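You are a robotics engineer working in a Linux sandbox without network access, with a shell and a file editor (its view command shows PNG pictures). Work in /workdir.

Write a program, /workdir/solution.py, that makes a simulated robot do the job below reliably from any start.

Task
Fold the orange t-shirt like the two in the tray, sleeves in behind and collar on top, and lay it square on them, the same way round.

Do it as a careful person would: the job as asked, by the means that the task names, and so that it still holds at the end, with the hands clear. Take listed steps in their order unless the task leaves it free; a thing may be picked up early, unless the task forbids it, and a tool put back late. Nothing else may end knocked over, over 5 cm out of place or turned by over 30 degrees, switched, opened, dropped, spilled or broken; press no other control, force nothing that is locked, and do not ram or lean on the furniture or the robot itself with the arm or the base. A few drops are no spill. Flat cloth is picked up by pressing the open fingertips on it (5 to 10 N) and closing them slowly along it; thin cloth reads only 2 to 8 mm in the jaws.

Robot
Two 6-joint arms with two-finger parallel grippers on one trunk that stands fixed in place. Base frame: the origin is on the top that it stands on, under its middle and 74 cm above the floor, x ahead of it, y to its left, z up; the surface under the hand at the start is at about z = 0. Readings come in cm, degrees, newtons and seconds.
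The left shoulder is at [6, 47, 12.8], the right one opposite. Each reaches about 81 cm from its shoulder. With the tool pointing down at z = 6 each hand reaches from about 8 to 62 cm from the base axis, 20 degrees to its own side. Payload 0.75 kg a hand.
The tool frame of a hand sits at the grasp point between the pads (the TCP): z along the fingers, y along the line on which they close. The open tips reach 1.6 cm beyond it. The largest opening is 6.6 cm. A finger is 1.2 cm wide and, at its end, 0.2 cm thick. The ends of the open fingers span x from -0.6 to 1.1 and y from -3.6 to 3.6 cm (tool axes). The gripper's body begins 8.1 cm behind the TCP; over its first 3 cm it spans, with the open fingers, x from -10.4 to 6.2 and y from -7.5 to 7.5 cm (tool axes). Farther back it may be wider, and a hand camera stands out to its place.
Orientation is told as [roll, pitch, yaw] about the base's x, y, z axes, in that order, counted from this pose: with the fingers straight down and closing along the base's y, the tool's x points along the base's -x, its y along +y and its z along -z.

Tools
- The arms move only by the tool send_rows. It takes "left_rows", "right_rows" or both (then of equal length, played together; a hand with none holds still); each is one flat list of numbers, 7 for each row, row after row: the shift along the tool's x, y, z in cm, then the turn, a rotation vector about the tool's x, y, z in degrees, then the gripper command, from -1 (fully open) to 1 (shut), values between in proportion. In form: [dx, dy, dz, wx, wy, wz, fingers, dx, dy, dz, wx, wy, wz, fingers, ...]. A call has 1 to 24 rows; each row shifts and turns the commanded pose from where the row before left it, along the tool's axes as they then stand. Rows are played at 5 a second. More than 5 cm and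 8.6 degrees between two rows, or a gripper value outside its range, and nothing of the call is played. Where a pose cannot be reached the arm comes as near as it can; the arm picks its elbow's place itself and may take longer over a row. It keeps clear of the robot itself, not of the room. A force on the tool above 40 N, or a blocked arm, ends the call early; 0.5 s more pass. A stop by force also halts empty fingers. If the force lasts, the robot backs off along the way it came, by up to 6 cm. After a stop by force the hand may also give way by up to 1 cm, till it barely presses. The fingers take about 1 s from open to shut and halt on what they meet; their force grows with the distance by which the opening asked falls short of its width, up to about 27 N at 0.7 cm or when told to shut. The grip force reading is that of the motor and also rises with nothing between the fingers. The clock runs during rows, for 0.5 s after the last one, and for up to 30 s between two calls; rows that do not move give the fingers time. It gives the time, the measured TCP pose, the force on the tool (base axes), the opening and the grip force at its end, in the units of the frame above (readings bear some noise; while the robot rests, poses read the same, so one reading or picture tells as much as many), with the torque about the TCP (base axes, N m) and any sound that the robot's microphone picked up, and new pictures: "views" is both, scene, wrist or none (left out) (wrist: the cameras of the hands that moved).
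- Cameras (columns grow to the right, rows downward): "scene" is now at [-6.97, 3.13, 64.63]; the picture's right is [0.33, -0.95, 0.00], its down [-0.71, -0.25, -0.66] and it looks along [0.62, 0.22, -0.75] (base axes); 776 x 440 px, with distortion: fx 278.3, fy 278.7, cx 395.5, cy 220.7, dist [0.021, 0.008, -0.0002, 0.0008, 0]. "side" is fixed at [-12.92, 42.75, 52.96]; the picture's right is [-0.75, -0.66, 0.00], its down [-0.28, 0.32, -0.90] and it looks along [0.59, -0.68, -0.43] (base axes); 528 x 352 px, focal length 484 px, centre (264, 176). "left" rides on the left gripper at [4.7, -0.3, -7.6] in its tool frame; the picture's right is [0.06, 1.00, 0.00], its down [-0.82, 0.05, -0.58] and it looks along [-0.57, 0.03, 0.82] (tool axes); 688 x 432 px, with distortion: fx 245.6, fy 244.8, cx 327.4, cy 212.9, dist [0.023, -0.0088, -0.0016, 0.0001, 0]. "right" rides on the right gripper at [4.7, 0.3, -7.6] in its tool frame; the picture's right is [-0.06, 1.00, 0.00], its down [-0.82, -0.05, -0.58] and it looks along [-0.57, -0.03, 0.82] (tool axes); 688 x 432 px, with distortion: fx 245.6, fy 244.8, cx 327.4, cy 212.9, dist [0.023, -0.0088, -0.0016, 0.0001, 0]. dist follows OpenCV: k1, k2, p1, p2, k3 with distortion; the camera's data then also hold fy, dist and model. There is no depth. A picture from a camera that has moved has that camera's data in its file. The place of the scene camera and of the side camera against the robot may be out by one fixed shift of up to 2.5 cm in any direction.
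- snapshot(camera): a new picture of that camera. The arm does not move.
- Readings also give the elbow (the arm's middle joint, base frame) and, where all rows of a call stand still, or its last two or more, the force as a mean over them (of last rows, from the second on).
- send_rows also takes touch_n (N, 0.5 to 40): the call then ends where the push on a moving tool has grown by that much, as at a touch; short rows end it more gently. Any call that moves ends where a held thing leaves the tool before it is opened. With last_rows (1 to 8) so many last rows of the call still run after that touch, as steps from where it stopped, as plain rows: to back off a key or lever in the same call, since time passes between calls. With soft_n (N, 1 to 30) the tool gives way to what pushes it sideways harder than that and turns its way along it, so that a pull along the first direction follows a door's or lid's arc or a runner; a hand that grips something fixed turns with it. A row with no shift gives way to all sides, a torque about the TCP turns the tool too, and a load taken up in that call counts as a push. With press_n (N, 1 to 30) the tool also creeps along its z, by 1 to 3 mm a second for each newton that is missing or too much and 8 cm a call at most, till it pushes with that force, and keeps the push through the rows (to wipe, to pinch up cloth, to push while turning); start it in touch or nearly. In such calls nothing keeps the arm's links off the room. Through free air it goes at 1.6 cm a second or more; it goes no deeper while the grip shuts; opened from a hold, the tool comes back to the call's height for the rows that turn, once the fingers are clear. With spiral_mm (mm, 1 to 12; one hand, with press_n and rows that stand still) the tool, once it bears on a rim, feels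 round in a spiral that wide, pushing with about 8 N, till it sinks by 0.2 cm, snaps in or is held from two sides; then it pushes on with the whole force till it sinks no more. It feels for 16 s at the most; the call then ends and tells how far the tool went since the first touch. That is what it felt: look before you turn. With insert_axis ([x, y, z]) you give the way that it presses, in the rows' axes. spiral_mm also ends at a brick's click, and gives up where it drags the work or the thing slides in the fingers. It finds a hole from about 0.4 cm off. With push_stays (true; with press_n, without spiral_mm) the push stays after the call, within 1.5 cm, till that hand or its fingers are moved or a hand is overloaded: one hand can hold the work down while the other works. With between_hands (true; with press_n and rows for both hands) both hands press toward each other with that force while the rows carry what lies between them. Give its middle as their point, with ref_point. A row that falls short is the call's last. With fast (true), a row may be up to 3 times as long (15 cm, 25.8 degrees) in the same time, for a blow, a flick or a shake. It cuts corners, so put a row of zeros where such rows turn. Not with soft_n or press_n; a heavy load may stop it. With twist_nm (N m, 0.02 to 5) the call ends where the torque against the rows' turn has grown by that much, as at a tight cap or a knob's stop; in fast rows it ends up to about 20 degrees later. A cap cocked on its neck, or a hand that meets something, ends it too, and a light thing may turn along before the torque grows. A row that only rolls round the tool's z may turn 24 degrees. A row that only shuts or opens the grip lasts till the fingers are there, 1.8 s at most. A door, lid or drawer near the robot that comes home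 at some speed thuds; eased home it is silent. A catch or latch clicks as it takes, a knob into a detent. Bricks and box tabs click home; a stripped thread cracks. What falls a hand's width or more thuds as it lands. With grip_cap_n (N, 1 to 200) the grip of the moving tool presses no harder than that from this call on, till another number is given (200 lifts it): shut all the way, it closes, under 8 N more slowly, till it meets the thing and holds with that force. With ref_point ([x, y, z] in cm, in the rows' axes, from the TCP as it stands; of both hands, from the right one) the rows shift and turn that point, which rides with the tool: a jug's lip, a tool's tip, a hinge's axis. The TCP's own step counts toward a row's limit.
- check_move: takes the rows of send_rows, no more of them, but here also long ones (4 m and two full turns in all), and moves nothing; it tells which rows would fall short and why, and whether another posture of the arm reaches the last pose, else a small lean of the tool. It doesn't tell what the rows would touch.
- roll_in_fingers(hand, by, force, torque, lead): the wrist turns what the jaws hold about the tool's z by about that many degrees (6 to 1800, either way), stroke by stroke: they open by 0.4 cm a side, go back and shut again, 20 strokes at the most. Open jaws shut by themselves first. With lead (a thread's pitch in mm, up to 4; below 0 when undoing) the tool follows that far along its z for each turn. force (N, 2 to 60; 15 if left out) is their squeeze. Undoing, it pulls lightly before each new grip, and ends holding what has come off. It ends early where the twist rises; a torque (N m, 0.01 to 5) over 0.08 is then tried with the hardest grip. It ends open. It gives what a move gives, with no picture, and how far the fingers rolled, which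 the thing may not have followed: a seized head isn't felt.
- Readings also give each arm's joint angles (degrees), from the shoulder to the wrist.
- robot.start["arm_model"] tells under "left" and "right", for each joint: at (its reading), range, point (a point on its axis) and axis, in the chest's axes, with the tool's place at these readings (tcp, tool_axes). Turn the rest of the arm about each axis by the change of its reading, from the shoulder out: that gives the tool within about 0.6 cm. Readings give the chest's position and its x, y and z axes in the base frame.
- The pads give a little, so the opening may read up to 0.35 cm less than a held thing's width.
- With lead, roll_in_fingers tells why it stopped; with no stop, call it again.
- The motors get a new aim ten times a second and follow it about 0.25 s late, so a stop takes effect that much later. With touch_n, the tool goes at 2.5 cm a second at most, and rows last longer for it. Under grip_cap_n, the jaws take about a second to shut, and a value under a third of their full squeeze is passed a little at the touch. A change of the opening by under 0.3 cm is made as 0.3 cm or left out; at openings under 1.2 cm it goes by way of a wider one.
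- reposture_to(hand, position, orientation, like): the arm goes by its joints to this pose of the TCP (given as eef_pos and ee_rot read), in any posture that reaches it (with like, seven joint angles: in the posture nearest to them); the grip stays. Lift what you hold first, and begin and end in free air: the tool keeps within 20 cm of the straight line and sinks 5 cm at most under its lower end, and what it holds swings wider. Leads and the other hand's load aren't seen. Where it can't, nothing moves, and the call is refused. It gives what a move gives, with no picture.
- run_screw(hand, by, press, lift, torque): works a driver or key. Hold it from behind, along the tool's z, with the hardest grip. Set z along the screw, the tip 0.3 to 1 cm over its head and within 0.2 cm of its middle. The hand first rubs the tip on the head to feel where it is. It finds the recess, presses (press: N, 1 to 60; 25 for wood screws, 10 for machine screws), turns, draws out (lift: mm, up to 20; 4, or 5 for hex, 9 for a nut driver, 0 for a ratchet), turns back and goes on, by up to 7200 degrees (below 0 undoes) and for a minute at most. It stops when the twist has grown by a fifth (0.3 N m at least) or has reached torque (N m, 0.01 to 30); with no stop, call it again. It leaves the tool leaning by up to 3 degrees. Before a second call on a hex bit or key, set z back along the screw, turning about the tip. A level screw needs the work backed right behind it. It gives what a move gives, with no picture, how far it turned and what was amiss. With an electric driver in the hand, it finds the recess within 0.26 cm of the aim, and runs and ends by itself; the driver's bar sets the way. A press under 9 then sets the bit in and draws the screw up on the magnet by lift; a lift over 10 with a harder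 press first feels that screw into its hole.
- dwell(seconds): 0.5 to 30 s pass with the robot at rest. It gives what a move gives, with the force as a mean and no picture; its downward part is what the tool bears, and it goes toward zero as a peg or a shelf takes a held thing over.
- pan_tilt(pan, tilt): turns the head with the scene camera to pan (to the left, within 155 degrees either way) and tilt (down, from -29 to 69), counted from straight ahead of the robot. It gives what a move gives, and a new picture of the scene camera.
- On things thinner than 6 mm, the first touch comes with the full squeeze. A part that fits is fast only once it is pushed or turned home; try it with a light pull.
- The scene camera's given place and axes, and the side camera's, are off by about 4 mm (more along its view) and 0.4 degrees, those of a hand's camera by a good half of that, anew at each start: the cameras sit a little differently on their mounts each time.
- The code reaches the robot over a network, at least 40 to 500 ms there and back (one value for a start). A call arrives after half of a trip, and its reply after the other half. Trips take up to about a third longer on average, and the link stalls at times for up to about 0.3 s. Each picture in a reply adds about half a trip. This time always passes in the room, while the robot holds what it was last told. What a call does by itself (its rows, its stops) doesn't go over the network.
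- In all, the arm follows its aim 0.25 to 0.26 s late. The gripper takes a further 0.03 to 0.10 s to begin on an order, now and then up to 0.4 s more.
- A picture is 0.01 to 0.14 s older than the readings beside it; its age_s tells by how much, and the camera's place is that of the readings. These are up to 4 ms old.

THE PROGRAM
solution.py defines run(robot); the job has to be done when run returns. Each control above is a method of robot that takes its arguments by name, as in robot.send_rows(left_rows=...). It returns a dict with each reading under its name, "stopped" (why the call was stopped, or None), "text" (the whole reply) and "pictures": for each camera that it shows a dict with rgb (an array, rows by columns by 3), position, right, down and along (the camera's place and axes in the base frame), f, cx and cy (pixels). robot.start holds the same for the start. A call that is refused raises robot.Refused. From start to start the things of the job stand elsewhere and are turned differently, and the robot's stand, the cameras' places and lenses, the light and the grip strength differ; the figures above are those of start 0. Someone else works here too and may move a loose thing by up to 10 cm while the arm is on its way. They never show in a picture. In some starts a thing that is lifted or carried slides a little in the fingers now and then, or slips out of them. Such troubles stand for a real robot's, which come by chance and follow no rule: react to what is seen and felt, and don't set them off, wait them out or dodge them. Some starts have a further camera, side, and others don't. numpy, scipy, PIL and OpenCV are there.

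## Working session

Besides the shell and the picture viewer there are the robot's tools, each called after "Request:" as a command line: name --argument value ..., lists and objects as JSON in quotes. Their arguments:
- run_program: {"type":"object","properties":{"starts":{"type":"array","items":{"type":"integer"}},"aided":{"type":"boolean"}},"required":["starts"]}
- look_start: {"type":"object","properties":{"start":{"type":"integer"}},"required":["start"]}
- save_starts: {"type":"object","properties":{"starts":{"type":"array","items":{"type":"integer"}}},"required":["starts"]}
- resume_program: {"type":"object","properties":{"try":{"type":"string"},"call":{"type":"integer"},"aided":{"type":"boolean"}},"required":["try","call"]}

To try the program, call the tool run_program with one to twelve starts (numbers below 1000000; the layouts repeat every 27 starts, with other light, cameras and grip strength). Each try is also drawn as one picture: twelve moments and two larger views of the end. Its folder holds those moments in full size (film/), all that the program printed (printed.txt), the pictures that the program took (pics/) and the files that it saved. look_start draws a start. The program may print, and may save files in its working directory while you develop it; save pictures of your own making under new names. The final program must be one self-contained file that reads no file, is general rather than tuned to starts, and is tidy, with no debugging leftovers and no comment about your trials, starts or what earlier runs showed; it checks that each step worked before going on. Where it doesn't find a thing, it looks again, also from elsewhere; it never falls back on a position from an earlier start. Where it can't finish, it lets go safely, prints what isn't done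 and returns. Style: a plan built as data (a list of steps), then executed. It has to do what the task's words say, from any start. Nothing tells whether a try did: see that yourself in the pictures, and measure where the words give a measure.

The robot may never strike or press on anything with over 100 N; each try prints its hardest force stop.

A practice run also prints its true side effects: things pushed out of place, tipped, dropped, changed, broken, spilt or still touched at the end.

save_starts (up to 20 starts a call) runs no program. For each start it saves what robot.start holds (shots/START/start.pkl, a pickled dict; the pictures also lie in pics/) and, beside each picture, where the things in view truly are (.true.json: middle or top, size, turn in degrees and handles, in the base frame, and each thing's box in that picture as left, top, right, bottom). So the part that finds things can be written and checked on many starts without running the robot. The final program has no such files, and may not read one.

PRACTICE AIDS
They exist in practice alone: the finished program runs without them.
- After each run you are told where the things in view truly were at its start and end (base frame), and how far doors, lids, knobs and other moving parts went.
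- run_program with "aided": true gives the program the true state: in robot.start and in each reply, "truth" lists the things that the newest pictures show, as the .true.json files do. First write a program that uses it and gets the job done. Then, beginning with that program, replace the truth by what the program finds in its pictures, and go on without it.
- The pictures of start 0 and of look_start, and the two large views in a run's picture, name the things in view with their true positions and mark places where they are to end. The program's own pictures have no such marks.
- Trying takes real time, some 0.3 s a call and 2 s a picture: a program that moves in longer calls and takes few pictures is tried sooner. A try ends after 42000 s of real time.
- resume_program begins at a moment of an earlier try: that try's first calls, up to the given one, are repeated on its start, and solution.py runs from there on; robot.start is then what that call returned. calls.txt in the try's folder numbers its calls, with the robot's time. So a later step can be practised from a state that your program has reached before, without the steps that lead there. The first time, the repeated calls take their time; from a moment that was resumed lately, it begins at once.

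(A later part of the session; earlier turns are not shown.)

```bash
cd /workdir && wc -l src/*.py && cat src/g_job.py
```

```text
   91 src/a_base.py
  130 src/b_view.py
  213 src/c_arms.py
   65 src/d_scene.py
  178 src/e_cloth.py
  168 src/f_paths.py
  349 src/g_job.py
 1194 total
# ---------------------------------------------------------------- the job

VIEWS = ((0, 60), (25, 52), (-25, 52), (0, 69))
BOTH = np.array([True, True])


class Job:
    """What is known of the scene, and what the robot can do in it."""

    def __init__(self, robot):
        self.robot, self.arms = robot, Arms(robot)
        self.view = self.picture = self.error = self.palette = self.table = self.clear = None
        self.home = self.tray = self.pile_in_tray = self.cloth = None
        self.tray_taken = False
        self.held = []
        self.openings = self.spreads = 0
        self.alarmed = False
        self.chance = np.random.default_rng(0)

    # ------------------------------------------------ looking

    def look(self):
        """Parks the arms and finds everything anew, turning the head while something is missing."""
        self.arms.move(PARKED, view=self.view == VIEWS[0])
        reply = self.arms.reading
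        for view in VIEWS:
            if view != self.view:
                reply, self.view = self.robot.pan_tilt(pan=view[0], tilt=view[1]), view
            self.picture = reply["pictures"]["scene"]
            if self.locate():
                return
        self.cloth = None

    def locate(self):
        if self.error is None:
            self.error = find_camera_error(self.picture)
        if self.error is None or not self.locate_tray():
            return False
        if self.table is None:
            self.palette = Palette(from_above(self.picture, self.error, 0))
            self.table = find_table(self.picture, self.error, self.tray)
            self.clear = np.minimum(depth_in(self.table), off_robot(MAP))
        self.cloth = find_cloth(self.picture, self.error, self.palette, self.table)
        if self.on_pile():
            self.cloth = find_packet(self.picture, self.error, self.palette, self.tray)
        return self.cloth is not None

    def locate_tray(self):
        headings = np.arange(-180, 180, 3) if self.tray is None else self.tray[2] + np.arange(-75, 76, 3)
        pile = find_pile(self.picture, self.error, headings)
        guess, slack = (self.tray, 10.4) if pile is None else (pile, 3.2)
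        tray = None if guess is None else find_tray(self.picture, self.error, guess, slack)
        if tray is None:
            return False
        self.tray = tray
        if pile is not None:
            self.pile_in_tray = np.r_[local(tray, pile[:2]), pile[2] - tray[2]]
        if not self.tray_taken:
            self.home = tray
        return True

    def pile(self):
        return np.r_[at(self.tray, *self.pile_in_tray[:2]), self.tray[2] + self.pile_in_tray[2]]

    def room(self, *trays):
        """How far each cell is from the table's edge, the robot and the tray, also in these other places."""
        return np.minimum.reduce([self.clear] + [off_box(tray, MAP, 15, 11.75) for tray in (self.tray, *trays)])

    def tray_room(self):
        return self.clear if self.cloth is None or self.on_pile() else np.minimum(self.clear, -depth_in(self.cloth.mask))

    def check_unmoved(self):
        """Compares the newest picture with the one that the movement was planned on."""
        before, now = (from_above(p, self.error, 2) for p in (self.picture, self.arms.reading["pictures"]["scene"]))
        alarmed, self.alarmed = self.alarmed, False
        for what, find in (("shirt", self.palette.orange_mask), ("tray", green_mask)):
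            fresh = find(now) & self.table & ~morph(hull(largest(find(before), self.table)), cv2.MORPH_DILATE, 1)
            if area(morph(fresh, cv2.MORPH_OPEN, 0.5)) > 20 and not alarmed:
                self.alarmed = True
                raise Setback(f"the {what} seems to have been moved")

    # ------------------------------------------------ what holds

    def found(self):
        return self.cloth is not None

    def on_pile(self):
        return self.found() and norm(self.cloth.middle - self.tray[:2]) < 9

    def has_room(self):
        return self.found() and off_box(self.tray, WORK_SPOT, 15, 11.75) > 11

    def hem(self):
        """The ends of the hem, unless spreading by them has already been tried in vain."""
        if self.spreads >= (2 if self.cloth.frame is None else 6):
            return None
        return self.cloth.hem([] if self.spreads else self.held)

    def hem_shows(self):
        return self.has_room() and self.hem() is not None

    def flat_frame(self):
        return self.cloth.flat(max(1.0, 0.5 * self.spreads - 0.2))

    def lies_flat(self):
        return self.has_room() and self.flat_frame() is not None

    def lies_halved(self):
        return self.found() and self.cloth.halved() is not None

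    def collar_hand(self):
        return 1 if wrap(self.cloth.frame[2]) < 0 else -1

    def tray_in_reach(self):
        return self.lies_halved() and laying_effort(self.pile(), self.collar_hand()) < 22

    def lies_on_pile(self):
        return self.on_pile() and self.cloth.covers(self.pile())

    def tray_at_home(self):
        return self.tray is None or (norm((self.tray - self.home)[:2]) < 2 and abs(wrap((self.tray - self.home)[2])) < 9)

    def finished(self):
        return self.lies_on_pile() and self.tray_at_home()

    # ------------------------------------------------ gripping

    def pinch(self, keys, opening, force):
        """Presses the open fingertips on the cloth at these keys with this force, and shuts them."""
        hands = at_work(keys)
        stiffness = 800 / norm(keys[:, :2] - SHOULDERS[:, :2])
        self.arms.move(raised(keys, 13), raised(keys, 3), opening=opening, view=True)
        self.check_unmoved()
        trim = self.arms.lag().clip(-1.2, 1.2)
        trim[:, 2] += 0.25 - max(force - 2, 0) / stiffness
        for _ in range(6):
            self.arms.move(keys, trim=trim * hands[:, None])
            missing = (force - self.arms.read("wrist_force")[:, 2]) * hands
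            if missing.max() <= 0 or not force:
                break
            trim[:, 2] -= (missing + 3).clip(0, 12) / stiffness * (missing > 0)
        self.shut(hands, "shirt")

    def shut(self, hands, what):
        self.arms.move(opening=np.where(hands, 0, self.arms.opening), trim=self.arms.trim)
        self.check_holding(hands, what)

    def check_holding(self, hands=BOTH, what="shirt"):
        if not self.arms.holding()[hands].all():
            raise Setback(f"a hand has no hold on the {what}")

    def release(self, opening, away):
        """Opens the jaws and draws the fingers out of the cloth, this way and then up."""
        self.arms.move(opening=opening, trim=self.arms.trim)
        keys = self.arms.keys.copy()
        keys[at_work(keys), :3] += np.r_[away, 1.0]
        self.arms.move(keys, raised(keys, 8), trim=self.arms.trim)

    def let_go(self):
        """Frees both hands; a shirt that hangs from them is first laid on the table by one."""
        aloft = self.arms.holding() & (self.arms.tips()[:, 2] > 10)
        if aloft.any():
            hand = int(aloft[1])
            self.arms.move(opening=np.where(np.arange(2) == hand, 0, 4))
            self.arms.move(alone(hand, self.arms.keys[hand]))
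            self.trail(hand)
        elif self.arms.tips()[:, 2].min() < 15:
            self.release(np.maximum(self.arms.opening, 2.6), (0, 0))

    def hang_by_one(self, point, z, force):
        """Hangs the shirt from one point, so that a corner falls lowest, and lays it out at length."""
        choices = []
        for hand in (0, 1):
            grip = alone(hand, key(point, z, outward(hand, point), give=(60, 20, 3)))
            choices.append((effort(raised(grip, 12), grip) + place_trail(self.room(), hand)[0], (hand, grip)))
        hand, grip = best_of(choices, "pick the shirt up")
        self.pinch(grip, 4, force)
        self.trail(hand)

    def trail(self, hand):
        place = best_of([place_trail(self.room(), hand)], "lay the shirt down")
        hang, *lay = trailing(hand, place)
        self.arms.move(raised(self.arms.keys, max(32 - self.arms.keys[hand, 2], 0)), hang, pause=1)
        self.check_holding(hand)
        self.arms.move(*lay)
        self.release(4, 2 * way(place[2]))
        self.held, self.spreads = [], 0

    def hang_by_two(self, corners, span, turn_over):
        """Hangs the shirt from two corners and draws it flat, turned over or not, or (None) as is easiest."""
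        points = np.array([self.cloth.inside(corner) for corner in corners])
        pair, apart = best_of([reach_pair(points)], "reach both corners"), norm(points[0] - points[1])
        side = np.sign(local(pair, self.cloth.middle)[0])
        sides = {None: [1, -1], False: [side], True: [-side]}[turn_over]
        place = best_of([place_spread(self.room(), sides, span)], "spread the shirt")
        hang, *draw = spreading(place, *place[3:], span)
        self.pinch(abreast(pair, 0, 0, apart, 10, 0, LEVEL), 4, 9)
        self.arms.move(abreast(pair, 5 * side * (turn_over is not None), 15, apart), hang, pause=1)
        self.check_holding()
        self.arms.move(*draw, pace=3.7)
        self.release(3, -3 * place[3] * way(place[2]))
        self.held = draw[-1][:, :2]

    # ------------------------------------------------ the steps

    def search(self):
        self.error = self.table = None

    def make_room(self):
        places = np.r_[0, 0, self.home[2]] + grid(range(6, 46, 3), range(-44, 45, 3), range(-45, 46, 15))
        penalty = (5 * crowding(self.tray_room(), places, TRAY_RIM) + norm(places - self.home) / 10
                   + np.maximum(17 - off_box(places, WORK_SPOT, 15, 11.75), 0) ** 2)
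        self.slide_tray(places[penalty.argmin()])

    def open_out(self):
        """Hangs the shirt by two of its corners, now and then by one, so that others fall free."""
        if self.on_pile():
            self.hang_by_one(self.cloth.middle + self.chance.uniform(-4, 4, 2), PILE_TOP + 1.0, 0)
            return
        self.openings, self.spreads = self.openings + 1, 0
        pairs = sorted(self.cloth.corner_pairs(self.held), key=lambda pair: pair[0])[:6]
        choices = []
        for penalty, corners in pairs:
            points = np.array([self.cloth.inside(corner) for corner in corners])
            whim = self.chance.uniform(0, min(self.openings - 1, 5))
            choices.append((penalty + reach_pair(points)[0] / 3 + whim, (corners, points)))
        cost, (corners, points) = min(choices, key=lambda choice: choice[0], default=(np.inf, (None, None)))
        if not np.isfinite(cost):
            self.hang_by_one(self.cloth.inside(self.cloth.cells[norm(self.cloth.cells - WORK_SPOT).argmin()], 6), 0, 9)
        elif self.openings % 4 == 0:
            self.hang_by_one(points[near(corners, self.held).argmin()], 0, 9)
        else:
            apart = norm(points[0] - points[1])
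            self.hang_by_two(corners, np.clip(HEM_SPAN, apart, apart + 9), None)

    def spread(self):
        """Draws the shirt flat by its hem, and turns it over if its print doesn't show."""
        hem = self.hem()
        self.spreads += 1
        self.hang_by_two(hem, HEM_SPAN, self.cloth.frame is None)

    def fold_half(self):
        shirt = self.flat_frame()
        widths = [min(self.cloth.extent(shirt, [(FOLD_V, 0)], side)[0], 16.2) - 2.5 for side in (90, -90)]
        pair = best_of([reach_pair(at(shirt, FOLD_V, widths * np.array([1, -1])))], "reach both sides")
        span = sum(widths)
        side = np.sign(local(pair, shirt[:2])[0])
        choices = []
        for collar in (1, -1):
            tray_cost, berth = place_tray(self.clear, self.tray, collar)
            cost, place = place_halved(self.room(berth), side, collar, span)
            choices.append((tray_cost + cost, place))
        place = best_of(choices, "fold the shirt in half")
        hang, *lay = halving(place, side, span + 0.4)
        self.pinch(abreast(pair, 0, 0, span, 5, 0, LEVEL), 4, 9)
        self.held, self.openings, self.spreads = lay[-1][:, :2], 0, 0
        self.arms.move(abreast(pair, 0, 22, span + 0.4), raised(hang, 5), hang)
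        self.check_holding()
        self.arms.move(*lay, pace=3)
        self.release(2.2, -3 * side * way(place[2]))

    def draw_tray(self):
        self.slide_tray(best_of([place_tray(self.tray_room(), self.tray, self.collar_hand())], "lay the shirt on the pile"))

    def fold_sides(self):
        (shirt, length), collar = self.cloth.halved(), self.collar_hand()
        span = length - 2.4 - SHOULDER_GRIP_V
        pair = crosswise(shirt, SHOULDER_GRIP_V + span / 2, collar)
        over_pile = crosswise(self.pile(), SHOULDER_GRIP_V + (span - length) / 2, collar)
        choices = []
        for side in (1, -1):
            grips = abreast(pair, -side * SIDE_U, 0, span, 22, 0, LEVEL)
            sleeve = self.cloth.extent(pair, [(0, 0)], 90 + 90 * side)[0]
            cost = effort(grips) + effort(*zigzag(over_pile, side, span)) + np.clip(22 - sleeve, 0, 6)
            choices.append((cost, (side, grips)))
        side, grips = best_of(choices, "fold the sides in")
        touch, turn, middle, end = zigzag(over_pile, side, span + 0.3)
        self.pinch(grips, (6.4, 4.5)[::collar], 16)
        self.arms.move(abreast(pair, -side * 3, 10, span, 22, 0, CLOSE), abreast(pair, 0, 33, span, 22, 0, CLOSE),
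                       raised(touch, 2), pause=3, view=True)
        self.check_holding()
        self.arms.move(touch, turn, trim=self.arms.lag(), pace=2.5, view=True)
        self.arms.move(middle, end, trim=self.arms.lag() * (0, 0, 1), pace=2.5)
        self.arms.move(trim=self.arms.lag(), view=True)
        self.release(2.4, -4 * side * way(over_pile[2]))
        for ahead in (-6 * side, 6 * side):
            self.arms.move(*patting(crosswise(self.pile(), 0.3, collar), ahead), opening=3.5, pace=3)

    def return_tray(self):
        self.slide_tray(self.home)

    def slide_tray(self, goal):
        grip, *haul = best_of([choose_haul(self.tray_room(), hand, self.tray, goal) for hand in (0, 1)], "move the tray")
        hands = at_work(grip)
        self.arms.move(raised(grip, 12), raised(grip, 3), opening=2.6, view=True)
        self.check_unmoved()
        self.arms.move(grip, trim=np.c_[self.arms.lag()[:, :2], [-0.4, -0.4]] * hands[:, None])
        self.shut(hands, "tray")
        self.tray_taken = True
        self.arms.move(*haul, pace=2.5)
        self.tray = np.array(goal)
        self.release(2.4, (0, 0))


# ---------------------------------------------------------------- the plan

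Step = namedtuple("Step", "name act holds tries")

PLAN = [
    Step("find the shirt and the tray", Job.search, Job.found, 2),
    Step("have the middle of the table free", Job.make_room, Job.has_room, 6),
    Step("bring out the shirt's hem", Job.trail_out, Job.hem_shows, 16),
    Step("spread the shirt, front up", Job.spread, Job.lies_flat, 16),
    Step("fold its lower half behind", Job.fold_half, Job.lies_halved, 6),
    Step("draw the tray within reach of both hands", Job.draw_tray, Job.tray_in_reach, 10),
    Step("fold the sleeves in behind and lay the shirt on the pile", Job.fold_sides, Job.lies_on_pile, 5),
    Step("put the tray back", Job.return_tray, Job.finished, 6),
]


def attempt(job, act, name):
    """Does one thing, frees the hands if it goes wrong, and looks at the result."""
    for action in (act, Job.let_go, Job.let_go):
        try:
            action(job)
            job.look()
            return
        except (Setback, job.robot.Refused) as trouble:
            print(f"Setback while trying to {name}: {trouble}")


def run(robot):
    job = Job(robot)
    tries_left = [step.tries for step in PLAN]
    attempt(job, Job.search, "look at the table")
    while True:
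        due = next((index + 1 for index in reversed(range(len(PLAN))) if PLAN[index].holds(job)), 0)
        if due == len(PLAN):
            print("The shirt lies folded on the pile, and the tray is in its place.")
            return
        if not all(tries_left[due:]):
            break
        tries_left[due] -= 1
        attempt(job, PLAN[due].act, PLAN[due].name)
    for _ in range(tries_left[-1]):
        if not job.tray_at_home():
            attempt(job, Job.return_tray, PLAN[-1].name)
    undone = PLAN[due:-1] if job.tray_at_home() else PLAN[due:]
    print("Not done: " + "; ".join(step.name for step in undone))
```

```bash
cd /workdir && cat src/f_paths.py && cat dev/build.sh dev/trace.py dev/spy.py
```

```text
# ---------------------------------------------------------------- paths of the hands
# Each function gives the keys of one movement, for one frame or for many at once. A pair's frame
# lies between the two hands, and its side is 1 or -1 as the cloth is to lie ahead of them or behind.

HEM_SPAN, FOLD_SPAN, SIDE_SPAN = 27.5, 26.5, 15.0
SIDE_U, SHOULDER_GRIP_V = 9.0, 5.5


def raised(keys, height):
    """These keys so much higher, except for a hand that is parked."""
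    keys = keys.copy()
    keys[..., 2] += height * at_work(keys)
    return keys


def outward(hand, points):
    return heading(points - SHOULDERS[hand, :2])


def pair_frame(left, right):
    return np.r_[(left + right) / 2, wrap(heading(left - right) - 90)]


def crosswise(frame, ahead, collar):
    """The frame of a pair of hands that stand along a shirt; collar is 1 with the left hand at that end, else -1."""
    return np.concatenate([at(frame, ahead), wrap(frame[..., 2:3] + 90 * collar)], -1)


def trailing(hand, frame):
    """One hand hangs the shirt up and lays it along the frame's axis."""
    stops = ((at(frame, -22), 53, 45), (at(frame, -24), 46, 35), (at(frame, 23), 1.5, 0))
    return [alone(hand, key(point, z, outward(hand, point), lean, give=FREE)) for point, z, lean in stops]


def spreading(frame, side, length, span):
    """Both hands hang the shirt up by two corners and draw it out over this length."""
    start = length - np.where(side > 0, 10, 4)
    return [abreast(frame, side * ahead, z, span, 10, side * tilt, give) for ahead, z, tilt, give in
            ((start, 50, 0, LOOSE), (length, 41, 0, LOOSE), (4, 4, 10, STEADY), (0, 1.2, 20, STEADY))]


def halving(frame, side, span):
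    """Both hands hang the shirt up by the line of its fold and lay it down, the collar to that side."""
    return [abreast(frame, side * ahead, z, span, 10, side * tilt) for ahead, z, tilt in
            ((24, 26, 0), (22, 21, 0), (0, 1.8, 35))]


def zigzag(frame, side, span):
    """Both hands lay the far side on the pile, turn back over it and end with the held side tucked under."""
    return [abreast(frame, side * ahead, PILE_TOP + z, span, 22, side * tilt, CLOSE) for ahead, z, tilt in
            ((-5, 32, 0), (12.3, 17, 0), (2.7, 9.5, 18), (-5.7, 2.5, 35))]


def patting(frame, ahead):
    """Both hands press one side of the folded shirt down and rise again."""
    return [abreast(frame, ahead, PILE_TOP + z, 17, 22, 0, CLOSE) for z in (8, 0.9, 0.8, 8)]


def tray_route(start, goal, delay):
    """Frames of the tray on its way; with a delay above 1 it turns late, below 1 early."""
    turn = wrap(goal[..., 2:3] - start[2])
    return [np.concatenate([start[:2] + share * (goal[..., :2] - start[:2]),
                            start[2] + turn * share ** np.asarray(delay)[..., None]], -1)
            for share in np.linspace(0, 1, 6)]


def hauling(hand, route, rim, flip):
    """One hand leads the tray by the middle of the rim that faces this way."""
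    reach, yaw = np.where(rim % 180 == 0, 14.85, 11.6), route[0][..., 2] + rim + 90 * flip
    yaw = wrap(yaw, outward(hand, route[0][..., :2])) - route[0][..., 2]
    return [alone(hand, key(frame[..., :2] + reach[..., None] * way(frame[..., 2] + rim), 0.3,
                            frame[..., 2] + yaw, 0, 10 * flip, (2, 8, 5))) for frame in route]


# ---------------------------------------------------------------- choosing places

FLAT_SPOTS = covering([(-2, -15), (22, -15), (30, -22), (40, -14), (40, 14), (30, 22), (22, 15), (-2, 15)], 6)
HALVED_SPOTS = covering([(-2, -15), (11, -23), (22, -14), (22, 14), (11, 23), (-2, 15)], 5)
TRAILED_SPOTS = covering(box(-26, 26, 9), 6)
TRAY_RIM = border(TRAY_OUTLINE, 4)[0]
WORK_SPOT = np.array([30.0, 0.0])


def crowding(room, frames, spots, mirror=(1, 1), margin=2.0):
    """A penalty for each frame in which these spots come too near the edge of the free room."""
    points = spots * np.stack(np.broadcast_arrays(*mirror), -1)[..., None, :]
    free = sample(room, at(frames[..., None, :3], points[..., 0], points[..., 1]))
    return (np.maximum(margin - free, 0) ** 2).sum(-1)


def best_of(candidates, what):
    """The cheapest of several (cost, choice) pairs."""
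    cost, choice = min(candidates, key=lambda candidate: candidate[0])
    if not np.isfinite(cost):
        raise Setback(f"the arms have no way to {what}")
    return choice


def reach_pair(points):
    """The frame in which the two hands best reach these two points on the table."""
    frames = np.array([pair_frame(*points), pair_frame(*points[::-1])])
    span = norm(points[0] - points[1])
    return cheapest(frames, (frames[:, 2] / 45) ** 2, lambda some: effort(abreast(some, 0, 0, span, 10, 0, LEVEL)))


def place_trail(room, hand):
    options = grid(range(14, 48, 4), range(-28, 29, 4), range(-180, 180, 15))
    bias = (crowding(room, options, TRAILED_SPOTS) + (norm(options[:, :2] - WORK_SPOT) / 8) ** 2
            + 8 * way(options[:, 2])[:, 0] ** 2)
    return cheapest(options, bias, lambda some: effort(*trailing(hand, some)))


def place_spread(room, sides, span):
    options = grid(range(6, 60, 2), range(-28, 29, 4), range(-75, 76, 15), sides, (42, 46, 50))
    options = options[norm(at(options, 20 * options[:, 3]) - WORK_SPOT) < 22]
    side, length = options[:, 3:].T
    hanging = at(options[:, None], (side * length)[:, None], np.arange(-15, 16, 5))
    bias = (crowding(room, options, FLAT_SPOTS, (side, max(span / 34, 1)), 1.0) + 2.5 * (50 - length)
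            + (np.maximum(3 - off_robot(hanging), 0) ** 2).sum(-1)
            + (at(options, 20 * side)[:, 1] / 7) ** 2 + (options[:, 2] / 35) ** 2)

    def cost(some):
        regrip = effort(abreast(some, -some[:, 3], 0, span, 10, 0, LEVEL))
        return effort(*spreading(some, some[:, 3], some[:, 4], span)) + regrip.clip(0, 40)

    return cheapest(options, bias, cost)


def place_halved(room, side, collar, span):
    options = grid(range(10, 50, 3), range(-32, 33, 3), range(-90, 91, 15))
    shirts = np.c_[at(options, side * FOLD_V), options[:, 2] + 90 + 90 * side]
    options = np.c_[options, crosswise(shirts, SHOULDER_GRIP_V + SIDE_SPAN / 2, collar)]
    options = options[np.abs(options[:, 5]) < 70]
    bias = (crowding(room, options, HALVED_SPOTS, (side, 1), 3.0) + (norm(options[:, 3:5] - WORK_SPOT) / 8) ** 2
            + (options[:, 2] / 60) ** 2 + (options[:, 5] / 40) ** 2)

    def cost(some):
        later = [effort(abreast(some[:, 3:], ahead, 0, SIDE_SPAN, 22, 0, LEVEL)) for ahead in (SIDE_U, -SIDE_U)]
        return effort(*halving(some, side, span)) + np.minimum(*later) + np.maximum(*later).clip(0, 30) / 3

    return cheapest(options, bias, cost)


def laying_effort(piles, collar):
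    """How awkward it is to lay the shirt on piles that lie like these, from the better side and the worse."""
    efforts = [effort(*zigzag(crosswise(piles, 1.6, collar), side, SIDE_SPAN)) for side in (1, -1)]
    return np.minimum(*efforts) + np.maximum(*efforts).clip(0, 30) / 3


def place_tray(room, tray, collar):
    options = grid(range(22, 40, 3), range(-26, 27, 4), np.arange(-60, 61, 10) - 90 * collar)
    bias = (5 * crowding(room, options, TRAY_RIM) + (norm(options[:, :2] - tray[:2]) / 5) ** 2
            + (wrap(options[:, 2] - tray[2]) / 22) ** 2 + np.maximum(20 - np.abs(options[:, 1]), 0))
    return cheapest(options, bias, lambda some: laying_effort(some, collar), batch=40)


def choose_haul(room, hand, tray, goal):
    def route(some):
        return tray_route(tray, np.tile(goal, (len(some), 1)), some[:, 2])

    options = grid((0, 90, 180, 270), (1, -1), (0.4, 1, 2.5))
    pushed = np.maximum(-way(tray[2] + options[:, 0]) @ (goal - tray)[:2], 0)
    bias = sum(5 * crowding(room, frames, TRAY_RIM, margin=1.0) for frames in route(options)[1:-1])
    bias += np.abs(np.log(options[:, 2])) + pushed / 10 + 6 * (options[:, 0] == 180)
    cost, option = cheapest(options, bias, lambda some: effort(*hauling(hand, route(some), *some.T[:2]), between=0))
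    return cost, hauling(hand, tray_route(tray, goal, option[2]), *option[:2])


#!/bin/bash
cd /workdir; cat src/[a-y]_*.py dev/spy.py dev/trace.py "$@" > solution.py; python3 -m py_compile solution.py
# ---- development only: logs what the job believes after each attempt
_attempt,_run=attempt,run
LIMIT=220
class TimeUp(Exception): pass
def attempt(job,act,name):
    r=job.robot
    if job.arms.reading['time_s']-r.start['time_s']>LIMIT: raise TimeUp
    log('>>>',act.__name__); k0=r.k
    _attempt(job,act,name)
    c=job.cloth
    st=dict(k0=k0,k=r.k,act=act.__name__,t=job.arms.reading['time_s'],truth=dict(r.truth),**{k:getattr(job,k,None) for k in ('error','tray','home','pile_in_tray','held','spreads','openings','tray_taken')})
    if job.table is not None and not os.path.exists('env.pkl') and INRUN: pickle.dump(dict(table=job.table,palette=vars(job.palette)),open('env.pkl','wb'))
    if c is not None:
        st.update(edge=c.edge,frame=c.frame,hem=job.hem(),flat=job.flat_frame(),halved=c.halved(),on_pile=job.on_pile(),area=c.area,laid=job.lies_on_pile())
        log('   area',round(c.area),'frame',c.frame,'hem',st['hem'],'flat',st['flat'],'halved',st['halved'] and round(st['halved'][1],1),'tray',job.tray,'laid',st['laid'],'flaws',np.array(DEBUG,float) if c.frame is not None else '')
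    STATES.append(st)
    if INRUN: pickle.dump(STATES,open('states.pkl','wb'))
STATES=[]
def run(robot):
    try: _run(Spy(robot))
    except TimeUp: log('TIME UP')
    except Exception:
        import traceback; log(traceback.format_exc())
# ---- development only: records every call
import os, time, pickle, json
INRUN=os.path.basename(os.path.dirname(os.getcwd()))=='runs'
START=int(os.getcwd().split('start')[-1]) if INRUN else 0
_LOG=open('log.txt','w') if INRUN else None
_print=print
def log(*a): _print(*[np.round(x,1).tolist() if isinstance(x,(np.ndarray,np.floating)) else x for x in a],file=_LOG,flush=True)
print=log
class Spy:
    def __init__(s,r): s.r=r; s.start=r.start; s.Refused=r.Refused; s.k=0; s.rec=[]; s.truth={}; s.cpu=time.process_time(); s.see(r.start)
    def see(s,r):
        for t in r.get('truth') or []: s.truth[t['name']]=t
    def __getattr__(s,n):
        def call(**k):
            import inspect
            tag='.'.join([f.function for f in inspect.stack(0)[1:5] if f.function not in('move','run','<lambda>','execute','_run','<module>','_run_code','_run_module_code')][:2][::-1])
            cpu=time.process_time()-s.cpu
            r=getattr(s.r,n)(**k); s.k+=1; s.see(r)
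            line=f"{s.k} {tag} t={r.get('time_s')}"+(f" cpu={cpu:.1f}" if cpu>0.5 else '')
            for h in HANDS:
                if h+'_eef_pos' in r and n=='send_rows':
                    R=Rotation.from_euler('xyz',r[h+'_ee_rot'],degrees=True).as_matrix(); t=np.array(r[h+'_eef_pos'])-1.6*R[:,2]
                    if norm(t-PARKED[HANDS.index(h),:3])>3: line+=f" |{h[0]} {t[0]:.1f},{t[1]:.1f},{t[2]:.1f} F{r[h+'_wrist_force'][2]:.0f} w{r[h+'_gripper_width']}"
            if r.get('stopped') or 'short by' in r['text']: line+=' !! '+str(r.get('stopped'))+' '+' '.join(l for l in r['text'].split('\n') if 'short by' in l)
            log(line)
            for c,p in (r.get('pictures') or {}).items():
                f=f"v{s.k:03d}_{tag}_{c}"; cv2.imwrite(f+'.png',p['rgb'][:,:,::-1]); json.dump({k:(v.tolist() if hasattr(v,'tolist') else v) for k,v in p.items() if k!='rgb'},open(f+'.json','w'))
            s.rec.append((s.k,tag,{k:v for k,v in r.items() if k!='pictures'}))
            if INRUN and r.get('pictures'): pickle.dump(s.rec,open('rec.pkl','wb'))
            s.cpu=time.process_time()
            return r
        return call
```

```bash
cd /workdir && cat src/e_cloth.py src/c_arms.py
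```

```text
# ---------------------------------------------------------------- the shirt

SHIRT_LENGTH, HEM_WIDTH = 43.0, 32.0
SUN_V, SUN_RADIUS, WAVES_V = 13.4, 2.5, 18.1
FOLD_V = 22.6
DEBUG = []


def find_print(image, mask):
    """The shirt's frame according to the sun and waves on its chest, or None if they don't show whole."""
    red, green, blue = channels(image)
    pale = (2 * green + blue) / (3 * red + 1)
    ring = way(np.arange(0, 360, 20))

    def rim(middles, width):
        inner, outer = (sample(pale, middles[:, None] + (SUN_RADIUS + side * width) * ring) for side in (-1, 1))
        return inner - outer

    middles = MAP[(depth_in(hull(mask)) > 0) & (depth_in(green > 0.86 * red) > 1.3)]
    roundness = np.percentile(rim(middles, 1.1), 15, axis=-1)
    if roundness.max(initial=0) < 0.13:
        return None
    middles = middles[norm(middles - middles[roundness.argmax()]) < 1.5]
    frames = np.r_[middles[rim(middles, 0.5).mean(-1).argmax()], 0] + grid([0], [0], range(0, 360, 4))
    spots = placed(frames, grid(np.arange(-1, 1.1, 0.25) + WAVES_V - SUN_V, np.arange(-3.5, 3.6, 0.5)))
    ripple = pale - blur(pale, 0.4)
    strength = sample(blur(np.abs(ripple), 0.4), spots) / roundness.max()
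    best = np.sqrt(strength).mean(-1).argmax()
    if np.percentile(strength[best], 20) < 0.03:
        return None
    along_x, along_y = (sample(slope, spots[best]) for slope in np.gradient(ripple))
    down = wrap(np.angle(np.sum((along_x + 1j * along_y) ** 2), deg=True), 2 * frames[best, 2]) / 2
    return np.r_[frames[best, :2] - SUN_V * way(down), down]


def near(points, others):
    return norm(points[:, None] - np.reshape(others, (-1, 2))).min(-1, initial=np.inf) < 7


class Cloth:
    """The orange shirt as it is seen from above."""

    def __init__(self, image, mask):
        self.frame = find_print(image, mask)
        if self.frame is not None:
            mask = mask | (off_box(np.r_[at(self.frame, 15.5), self.frame[2]], MAP, 4.5, 4.5) < 0.5)
        self.mask = largest(blur(ndimage.binary_fill_holes(mask), 0.35) > 0.5)
        self.cells = MAP[self.mask]
        self.middle = self.cells.mean(0)
        self.area = area(self.mask)
        self.edge = self.trace()

    def trace(self):
        """The outline, counter-clockwise, as a point every half centimetre."""
        loops = cv2.findContours(self.mask.astype(np.uint8), cv2.RETR_EXTERNAL, cv2.CHAIN_APPROX_NONE)[0]
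        loop = max(loops, key=len)[:, 0, ::-1] * CELL + MAP_ORIGIN
        loop = ndimage.gaussian_filter1d(loop, 1.5, axis=0, mode="wrap")
        run = np.r_[0, np.cumsum(norm(np.diff(loop, axis=0)))]
        return np.stack([np.interp(np.arange(0, run[-1], 0.5), run, values) for values in loop.T], -1)

    def corners(self):
        """Where along the outline it has corners, and the angles inside them."""
        before, after = (np.roll(self.edge, shift, 0) - self.edge for shift in (8, -8))
        angles = (heading(before) - heading(after)) % 360
        places = np.flatnonzero((angles == ndimage.minimum_filter1d(angles, 11, mode="wrap")) & (angles < 140))
        return places, angles[places]

    def inside(self, point, radius=3.8):
        """The middle of the cloth that lies within this radius of a point of its edge."""
        return self.cells[norm(self.cells - point) < radius].mean(0)

    def corner_pairs(self, held):
        """Pairs of corners to hang the shirt from, each with a penalty.

        Sharp corners far apart along one side serve best, and better than those that were last held.
        """
        places, angles = self.corners()
        points = self.edge[places]
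        stale = near(points, held)
        for pair in map(list, combinations(range(len(points)), 2)):
            gap = points[pair[1]] - points[pair[0]]
            share = np.mean(local(np.r_[points[pair[0]], heading(gap)], self.cells)[:, 1] > 0)
            penalty = (angles[pair].sum() / 20 + (0, 3, 30)[stale[pair].sum()] + 12 * min(share, 1 - share)
                       + max(28 - norm(gap * (0.8, 1)), 0))
            yield penalty, points[pair]

    def hem(self, held):
        """The two ends of the hem, a straight edge between two parallel sides; None if it doesn't lie open."""
        places = self.corners()[0]
        best, least = None, 4.0
        for first, last in grid(places, places).astype(int):
            stretch = np.roll(self.edge, -first, 0)[:(last - first) % len(self.edge) + 1]
            ends = stretch[[0, -1]]
            width, inward = norm(ends[1] - ends[0]), np.r_[ends.mean(0), heading(ends[1] - ends[0]) + 90]
            if not 23 < width < 35 or (self.frame is not None and local(self.frame, inward[:2])[0] < 31):
                continue
            bow = np.abs(local(inward, stretch)[:, 0]).mean()
            starts = grid((4, 8, 12, 15), [0])
            widths = self.extent(inward, starts, 90) + self.extent(inward, starts, -90)
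            fault = ((width + 1 - HEM_WIDTH) / 4) ** 2 + (bow / 1.1) ** 2 + np.mean(((widths + 1 - HEM_WIDTH) / 3.5) ** 2)
            if self.frame is not None:
                fault /= 2
            elif near(ends, held).all():
                fault += 3
            if fault < least:
                best, least = ends, fault
        return best

    def extent(self, frame, starts, direction, convex=False):
        """How far the cloth goes on from each of these local points in a local direction."""
        steps = np.arange(0, 45, CELL)
        rays = placed(frame, starts)[:, None] + steps[:, None] * way(frame[2] + direction)
        return steps[(sample(hull(self.mask) if convex else self.mask, rays) < 0.5).argmax(-1)]

    def flat(self, tolerance):
        """The shirt's frame if it lies front up with its outline true within the tolerance, else None."""
        if self.frame is None:
            return None
        frame, levels = self.frame, np.arange(24, 35)
        for _ in range(3):
            left, right = (self.extent(frame, grid(levels, [0]), side) for side in (90, -90))
            slope, offset = np.polyfit(levels - SUN_V, (left - right) / 2, 1)
            frame = self.turned(frame[2] - self.frame[2] + np.degrees(np.clip(slope, -0.3, 0.3)))
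        sleeves = [self.extent(frame, grid([9, 12, 15], [0]), side).max() for side in (90, -90)]
        length = 20 + self.extent(frame, grid([20], [-11, 11]), 0).min()
        flaws = (HEM_WIDTH - 0.5 - (left + right).min(), (left + right).max() - HEM_WIDTH - 2, abs(offset) - 0.5,
                 (SHIRT_LENGTH - 1.5 - length) / 2, (20 - min(sleeves)) / 2, self.yoke_flaw(frame))
        DEBUG[:] = flaws
        return frame if max(flaws) < tolerance else None

    def halved(self):
        """The shirt's frame and length if it lies front up with its lower half behind, else None."""
        if self.frame is None:
            return None
        body = self.cells[np.abs(local(self.frame, self.cells)[:, 1]) < 12]
        turns = np.arange(-25, 25.1, 0.5)
        frame = self.turned(turns[np.ptp(body @ way(self.frame[2] + turns).T, axis=0).argmin()])
        top, length = np.percentile(local(frame, body)[:, 0], (0, 100))
        sides = [self.extent(frame, grid([8, 13, 18], [0]), side, convex=True).min() for side in (90, -90)]
        square = abs(length - PILE_LENGTH) < 2 and abs(top) < 3 and min(sides) > 11.5
        return (frame, length) if square and self.yoke_flaw(frame) < 2 else None

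    def covers(self, pile):
        """Whether the shirt lies folded square on the pile, collar up and the same way round."""
        if self.frame is None or abs(wrap(self.frame[2] - pile[2])) > 15:
            return False
        points = local(pile, self.edge)
        overhang = np.r_[points.max(0), -points.min(0)] - np.tile([PILE_LENGTH / 2, PILE_WIDTH / 2], 2)
        return np.abs(overhang).max() < 2.2 and abs(local(pile, at(self.frame, 5))[1]) < 2.5

    def yoke_flaw(self, frame):
        """By how much the collar and the shoulders fall short of their outline."""
        across = np.arange(-10, 10.1)
        top = np.interp(np.abs(across), (0, 5.6, 14.8), (1.2, 0.5, 4))
        return (10 - self.extent(frame, grid([10], across), 180) - top).max() - 1

    def turned(self, angle):
        """The print's frame, turned about the print."""
        frame = np.r_[at(self.frame, SUN_V), self.frame[2] + angle]
        return np.r_[at(frame, -SUN_V), frame[2]]


def find_cloth(picture, error, palette, table):
    image = from_above(picture, error, 0.7)
    mask = largest(ndimage.binary_fill_holes(palette.orange_mask(image)), table)
    return Cloth(image, mask) if area(mask & table) > 80 else None


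def find_packet(picture, error, palette, tray):
    """The shirt where it lies on the pile; all that looks warm in front of the tray belongs to it."""
    height, camera = PILE_TOP + 1.3, np.asarray(picture["position"])
    image = from_above(picture, error, height)
    behind = camera[:2] + (MAP - camera[:2]) * camera[2] / (camera[2] - height)
    in_front = off_box(tray, behind, 15, 11.75) < -1
    mask = palette.orange_mask(image) | morph(warm_mask(image) & ~green_mask(image) & in_front, cv2.MORPH_OPEN, 0.5)
    return Cloth(image, largest(ndimage.binary_fill_holes(mask), in_front))


# ---------------------------------------------------------------- arms
# A hand's key is (x, y, z, yaw, lean, tilt, give in yaw, in lean, in tilt): where its
# fingertips are, how it should stand, and how readily each angle yields to the arm's limits.
# The jaws close across the yaw; lean points the fingers along the yaw, tilt to its left.

HANDS = ("left", "right")
SHOULDERS = np.array([[6, 47, 12.8], [6, -47, 12.8]])
UPPER_ARM, FOREARM, WRIST_TO_TIP, TCP_TO_TIP, WIDEST = 30.6, 30.0, 21.6, 1.6, 6.6
HAND_BALLS = np.array([[0, 0, -2.5, 2.0], [0, 0, -6.5, 2.8], [0, 5.3, -10, 2.8], [0, -5.3, -10, 2.8],
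                       [-8.7, 0, -13, 3.6], [2.5, 0, -11, 4.0], [0, 0, -16, 4.2], [0, 0, -21.6, 4.5]])
FREE, LOOSE, STEADY, CLOSE, LEVEL = (90, 35, 35), (25, 35, 35), (15, 25, 20), (8, 20, 12), (8, 20, 1.5)
PARKED = np.array([[26, 39, 33, -40, 0, 0, *FREE], [26, -39, 33, 40, 0, 0, *FREE]], float)


def key(xy, z, yaw, lean=0, tilt=0, give=STEADY):
    xy = np.asarray(xy, float)
    return np.stack(np.broadcast_arrays(xy[..., 0], xy[..., 1], z, yaw, lean, tilt, *give), -1)


def alone(hand, hand_key):
    """Keys of both hands, the other one parked."""
    keys = np.stack([hand_key, hand_key], -2)
    keys[..., 1 - hand, :] = PARKED[1 - hand]
    return keys


def at_work(keys):
    """Which hands are not parked."""
    return norm((keys - PARKED)[..., :3]) > 4


def abreast(frame, ahead, z, span, lean=10, tilt=0, give=STEADY):
    """Keys of both hands on either side of the frame's axis; tilt points the fingers ahead."""
    yaw = np.asarray(frame)[..., 2]
    return np.stack([key(at(frame, ahead, side * np.asarray(span) / 2), z, yaw - side * 90, lean, side * tilt, give)
                     for side in (1, -1)], -2)


def tool_axes(angles):
    cy, cl, ct = np.moveaxis(np.cos(np.radians(angles)), -1, 0)
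    sy, sl, st = np.moveaxis(np.sin(np.radians(angles)), -1, 0)
    columns = ((-cl, sl * st, -sl * ct), (0 * cl, ct, st), (sl, cl * st, -cl * ct))
    return [np.stack([cy * a - sy * b, sy * a + cy * b, c], -1) for a, b, c in columns]


def strain(tips, angles):
    """By how much each hand oversteps each of its limits (about cm; below zero where it does not)."""
    x, y, z = tool_axes(angles)
    wrist = tips - WRIST_TO_TIP * z - SHOULDERS
    stretch, radius, bearing = norm(wrist), norm(wrist[..., :2]), heading(wrist)
    cosine = (UPPER_ARM ** 2 + stretch ** 2 - FOREARM ** 2) / (2 * UPPER_ARM * stretch)
    rise = np.arctan2(wrist[..., 2], radius) + np.arccos(np.clip(cosine, -1, 0.97))
    elbow = UPPER_ARM * np.concatenate([np.cos(rise)[..., None] * way(bearing), np.sin(rise)[..., None]], -1)
    forearm = unit(wrist - elbow)
    bend = np.degrees(np.arccos(np.clip(dot(forearm, z), -1, 1)))
    roll = wrap(np.degrees(np.arctan2(-dot(forearm, y), -dot(forearm, x))), angles[..., 0] - bearing)
    hinge = dot(np.cross(forearm, z)[..., :2], way(bearing + 90))

    balls = tips[..., None, :] + HAND_BALLS[:, :3] @ np.stack([x, y, z], -2)
    arm = (wrist + SHOULDERS)[..., None, :] - np.array([[7.0], [14.0]]) * forearm[..., None, :]
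    balls, radii = np.concatenate([balls, arm], -2), np.r_[HAND_BALLS[:, 3], 4.5, 4.5]
    post = np.interp(balls[..., 2], (12, 22, 54, 62), (6.2, 3.5, 3.5, 8))
    left, right = balls[..., 0, :, :], balls[..., 1, :, :]
    apart = dot(left, left)[..., :, None] + dot(right, right)[..., None, :] - 2 * left @ np.swapaxes(right, -1, -2)
    meeting = (radii[:, None] + radii - np.sqrt(np.abs(apart))).max((-1, -2))
    return np.stack([stretch - 58, 15 - radius, (13 - np.degrees(rise)) / 3,
                     (bend - 119) / 3, (16 - bend) / 3, -20 * (hinge + 0.2), (np.abs(roll) - 162) / 3,
                     (radii + post - norm(balls[..., :2])).max(-1),
                     (radii + np.minimum(tips[..., 2:], 6) - balls[..., 2])[..., 2:].max(-1),
                     np.stack([meeting, meeting], -1)], -1)


def postures(keys, rounds=9):
    """The feasible angles nearest to those of the keys, their cost, and the strain that is left."""
    tips, wanted, give = keys[..., :3], keys[..., 3:6], keys[..., 6:]

    def residuals(angles):
        both = np.concatenate([(angles - wanted) / give, 4 * np.maximum(strain(tips, angles), 0)], -1)
        return both.reshape(*both.shape[:-2], -1)

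    angles = wanted.copy()
    now = residuals(angles)
    trust = np.full(now.shape[:-1], 25.0)
    for _ in range(rounds):
        slopes = np.stack([(residuals(angles + nudge) - now) * 20 for nudge in np.eye(6).reshape(6, 2, 3) / 20], -2)
        step = -np.linalg.solve(slopes @ np.swapaxes(slopes, -1, -2), slopes @ now[..., None])[..., 0]
        length = np.minimum(norm(step), trust)
        trial = angles + (unit(step) * length[..., None]).reshape(angles.shape)
        then = residuals(trial)
        better = dot(then, then) < dot(now, now)
        angles[better], now[better] = trial[better], then[better]
        trust = np.where(better, np.minimum(1.5 * trust, 25), 0.35 * length)
    return angles, dot(now, now), strain(tips, angles).max((-1, -2))


def effort(*path, between=1):
    """How awkward each of several paths is for the arms; infinite where it cannot be followed."""
    path = np.broadcast_arrays(*path)
    shares = np.arange(between + 1) / (between + 1)
    keys = [a + (b - a) * share for a, b in zip(path, path[1:]) for share in shares] + [path[-1]]
    keys = np.stack(keys)
    angles, cost, left_over = postures(keys)
    midway = strain((keys[1:] + keys[:-1])[..., :3] / 2, (angles[1:] + angles[:-1]) / 2).max((0, -1, -2), initial=0)
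    return np.where((left_over.max(0) < 0.7) & (midway < 2), cost.sum(0) / (between + 1), np.inf)


def cheapest(options, bias, cost, batch=120):
    """The least bias + cost and the option that has it, trying those of low bias first."""
    order = np.argsort(bias)
    least, best = np.inf, options[order[0]]
    for start in range(0, min(len(order), 8 * batch), batch):
        some = order[start:start + batch]
        if bias[some[0]] > least or (np.isfinite(least) and start >= 2 * batch):
            break
        total = bias[some] + cost(options[some])
        if total.min() < least:
            least, best = total.min(), options[some[total.argmin()]]
    return least, best


class Arms:
    """Moves both hands along keys and keeps track of what they were last told."""

    def __init__(self, robot):
        self.robot = robot
        self.reading = robot.start
        self.opening = self.read("gripper_width")
        self.keys = PARKED.copy()
        self.angles = self.keys[:, 3:6].copy()
        self.adopt_reading()

    def read(self, name):
        return np.array([self.reading[f"{hand}_{name}"] for hand in HANDS], float)

    def rotations(self):
        return Rotation.from_euler("xyz", self.read("ee_rot"), degrees=True).as_matrix() * (-1, 1, -1)

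    def tips(self):
        return self.read("eef_pos") + TCP_TO_TIP * self.rotations()[..., 2]

    def holding(self):
        return (self.opening == 0) & (self.read("gripper_width") > 0.05)

    def adopt_reading(self):
        yaw, tilt, lean = Rotation.from_matrix(self.rotations() * (-1, 1, -1)).as_euler("ZXY", degrees=True).T
        self.angles = np.stack([wrap(yaw, self.angles[:, 0]), -lean, tilt], -1)
        self.keys = np.hstack([self.tips(), self.angles, [STEADY, STEADY]])
        self.trim = np.zeros((2, 3))

    def lag(self):
        """What has to be added to the keys for the soft arms to arrive at them."""
        return np.clip(self.trim + self.keys[:, :3] - self.tips(), -2.5, 2.5)

    def move(self, *path, opening=None, trim=0.0, pace=4.6, pause=0, view=False):
        """Follows the keys, at so many cm a row, with the jaws set to the opening."""
        if opening is not None:
            self.opening = np.broadcast_to(opening, 2).astype(float)
        trim = np.broadcast_to(trim, (2, 3))
        poses = [np.hstack([self.keys[:, :3] + self.trim, self.angles])]
        for goal in path or [self.keys]:
            poses += self.leg(poses[-1], goal, trim, pace)
            self.keys, self.trim, self.angles = goal.copy(), trim.copy(), poses[-1][:, 3:]
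        places, rotations = self.tool_poses(np.array(poses + poses[-1:] * pause))
        shifts = np.einsum("nhij,nhi->nhj", rotations[:-1], np.diff(places, axis=0))
        grips = np.broadcast_to(1 - 2 * self.opening / WIDEST, shifts.shape[:2]).clip(-1, 1)
        rows = np.dstack([shifts, self.turns(rotations), grips])
        parts, strained = np.array_split(rows, -(-len(rows) // 24)), False
        for part in parts:
            orders = {f"{hand}_rows": part[:, i].ravel().tolist() for i, hand in enumerate(HANDS)}
            if view and part is parts[-1]:
                orders["views"] = "scene"
            self.reading = self.robot.send_rows(**orders)
            if self.reading["stopped"]:
                self.adopt_reading()
                raise Setback(self.reading["stopped"])
            strained |= "short by" in self.reading["text"]
        if strained:
            miss = norm(self.tips() - self.keys[:, :3]).max()
            self.adopt_reading()
            if miss > 3.5:
                raise Setback("a hand fell short of its place")

    def leg(self, pose, goal, trim, pace):
        """Poses from this one to the goal, each within one row's limits of the one before."""
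        change = goal - self.keys
        if not change[:, 3:].any() and norm(change[:, :3]).max() < 1.5:
            fine = np.array([pose, np.hstack([goal[:, :3] + trim, pose[:, 3:]])])
        else:
            count = int(max(norm(change[:, :3]).max() / 3, np.abs(change[:, 3:6]).max() / 8)) + 2
            keys = np.linspace(self.keys, goal, count)
            angles = postures(keys, rounds=14)[0]
            angles[0] = pose[:, 3:]
            angles[1:-1] = (angles[:-2] + 2 * angles[1:-1] + angles[2:]) / 4
            fine = np.dstack([keys[..., :3] + np.linspace(self.trim, trim, count), angles])
        fine = ndimage.zoom(fine, (6 - 5 / len(fine), 1, 1), order=1, mode="nearest")
        places, rotations = self.tool_poses(fine)
        rows = np.maximum(norm(np.diff(places, axis=0)) / pace, norm(self.turns(rotations)) / 8.2).max(-1)
        done = np.r_[0, np.cumsum(rows + 1e-6)]
        marks = np.linspace(0, done[-1], int(np.ceil(done[-1])) + 1)[1:]
        values = [np.interp(marks, done, value) for value in fine.reshape(len(fine), -1).T]
        return list(np.transpose(values).reshape(-1, 2, 6))

    @staticmethod
    def tool_poses(poses):
        rotations = np.stack(tool_axes(poses[..., 3:]), -1)
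        return poses[..., :3] - TCP_TO_TIP * rotations[..., 2], rotations

    @staticmethod
    def turns(rotations):
        steps = np.swapaxes(rotations[:-1], -1, -2) @ rotations[1:]
        return Rotation.from_matrix(steps.reshape(-1, 3, 3)).as_rotvec(degrees=True).reshape(-1, 2, 3)
```

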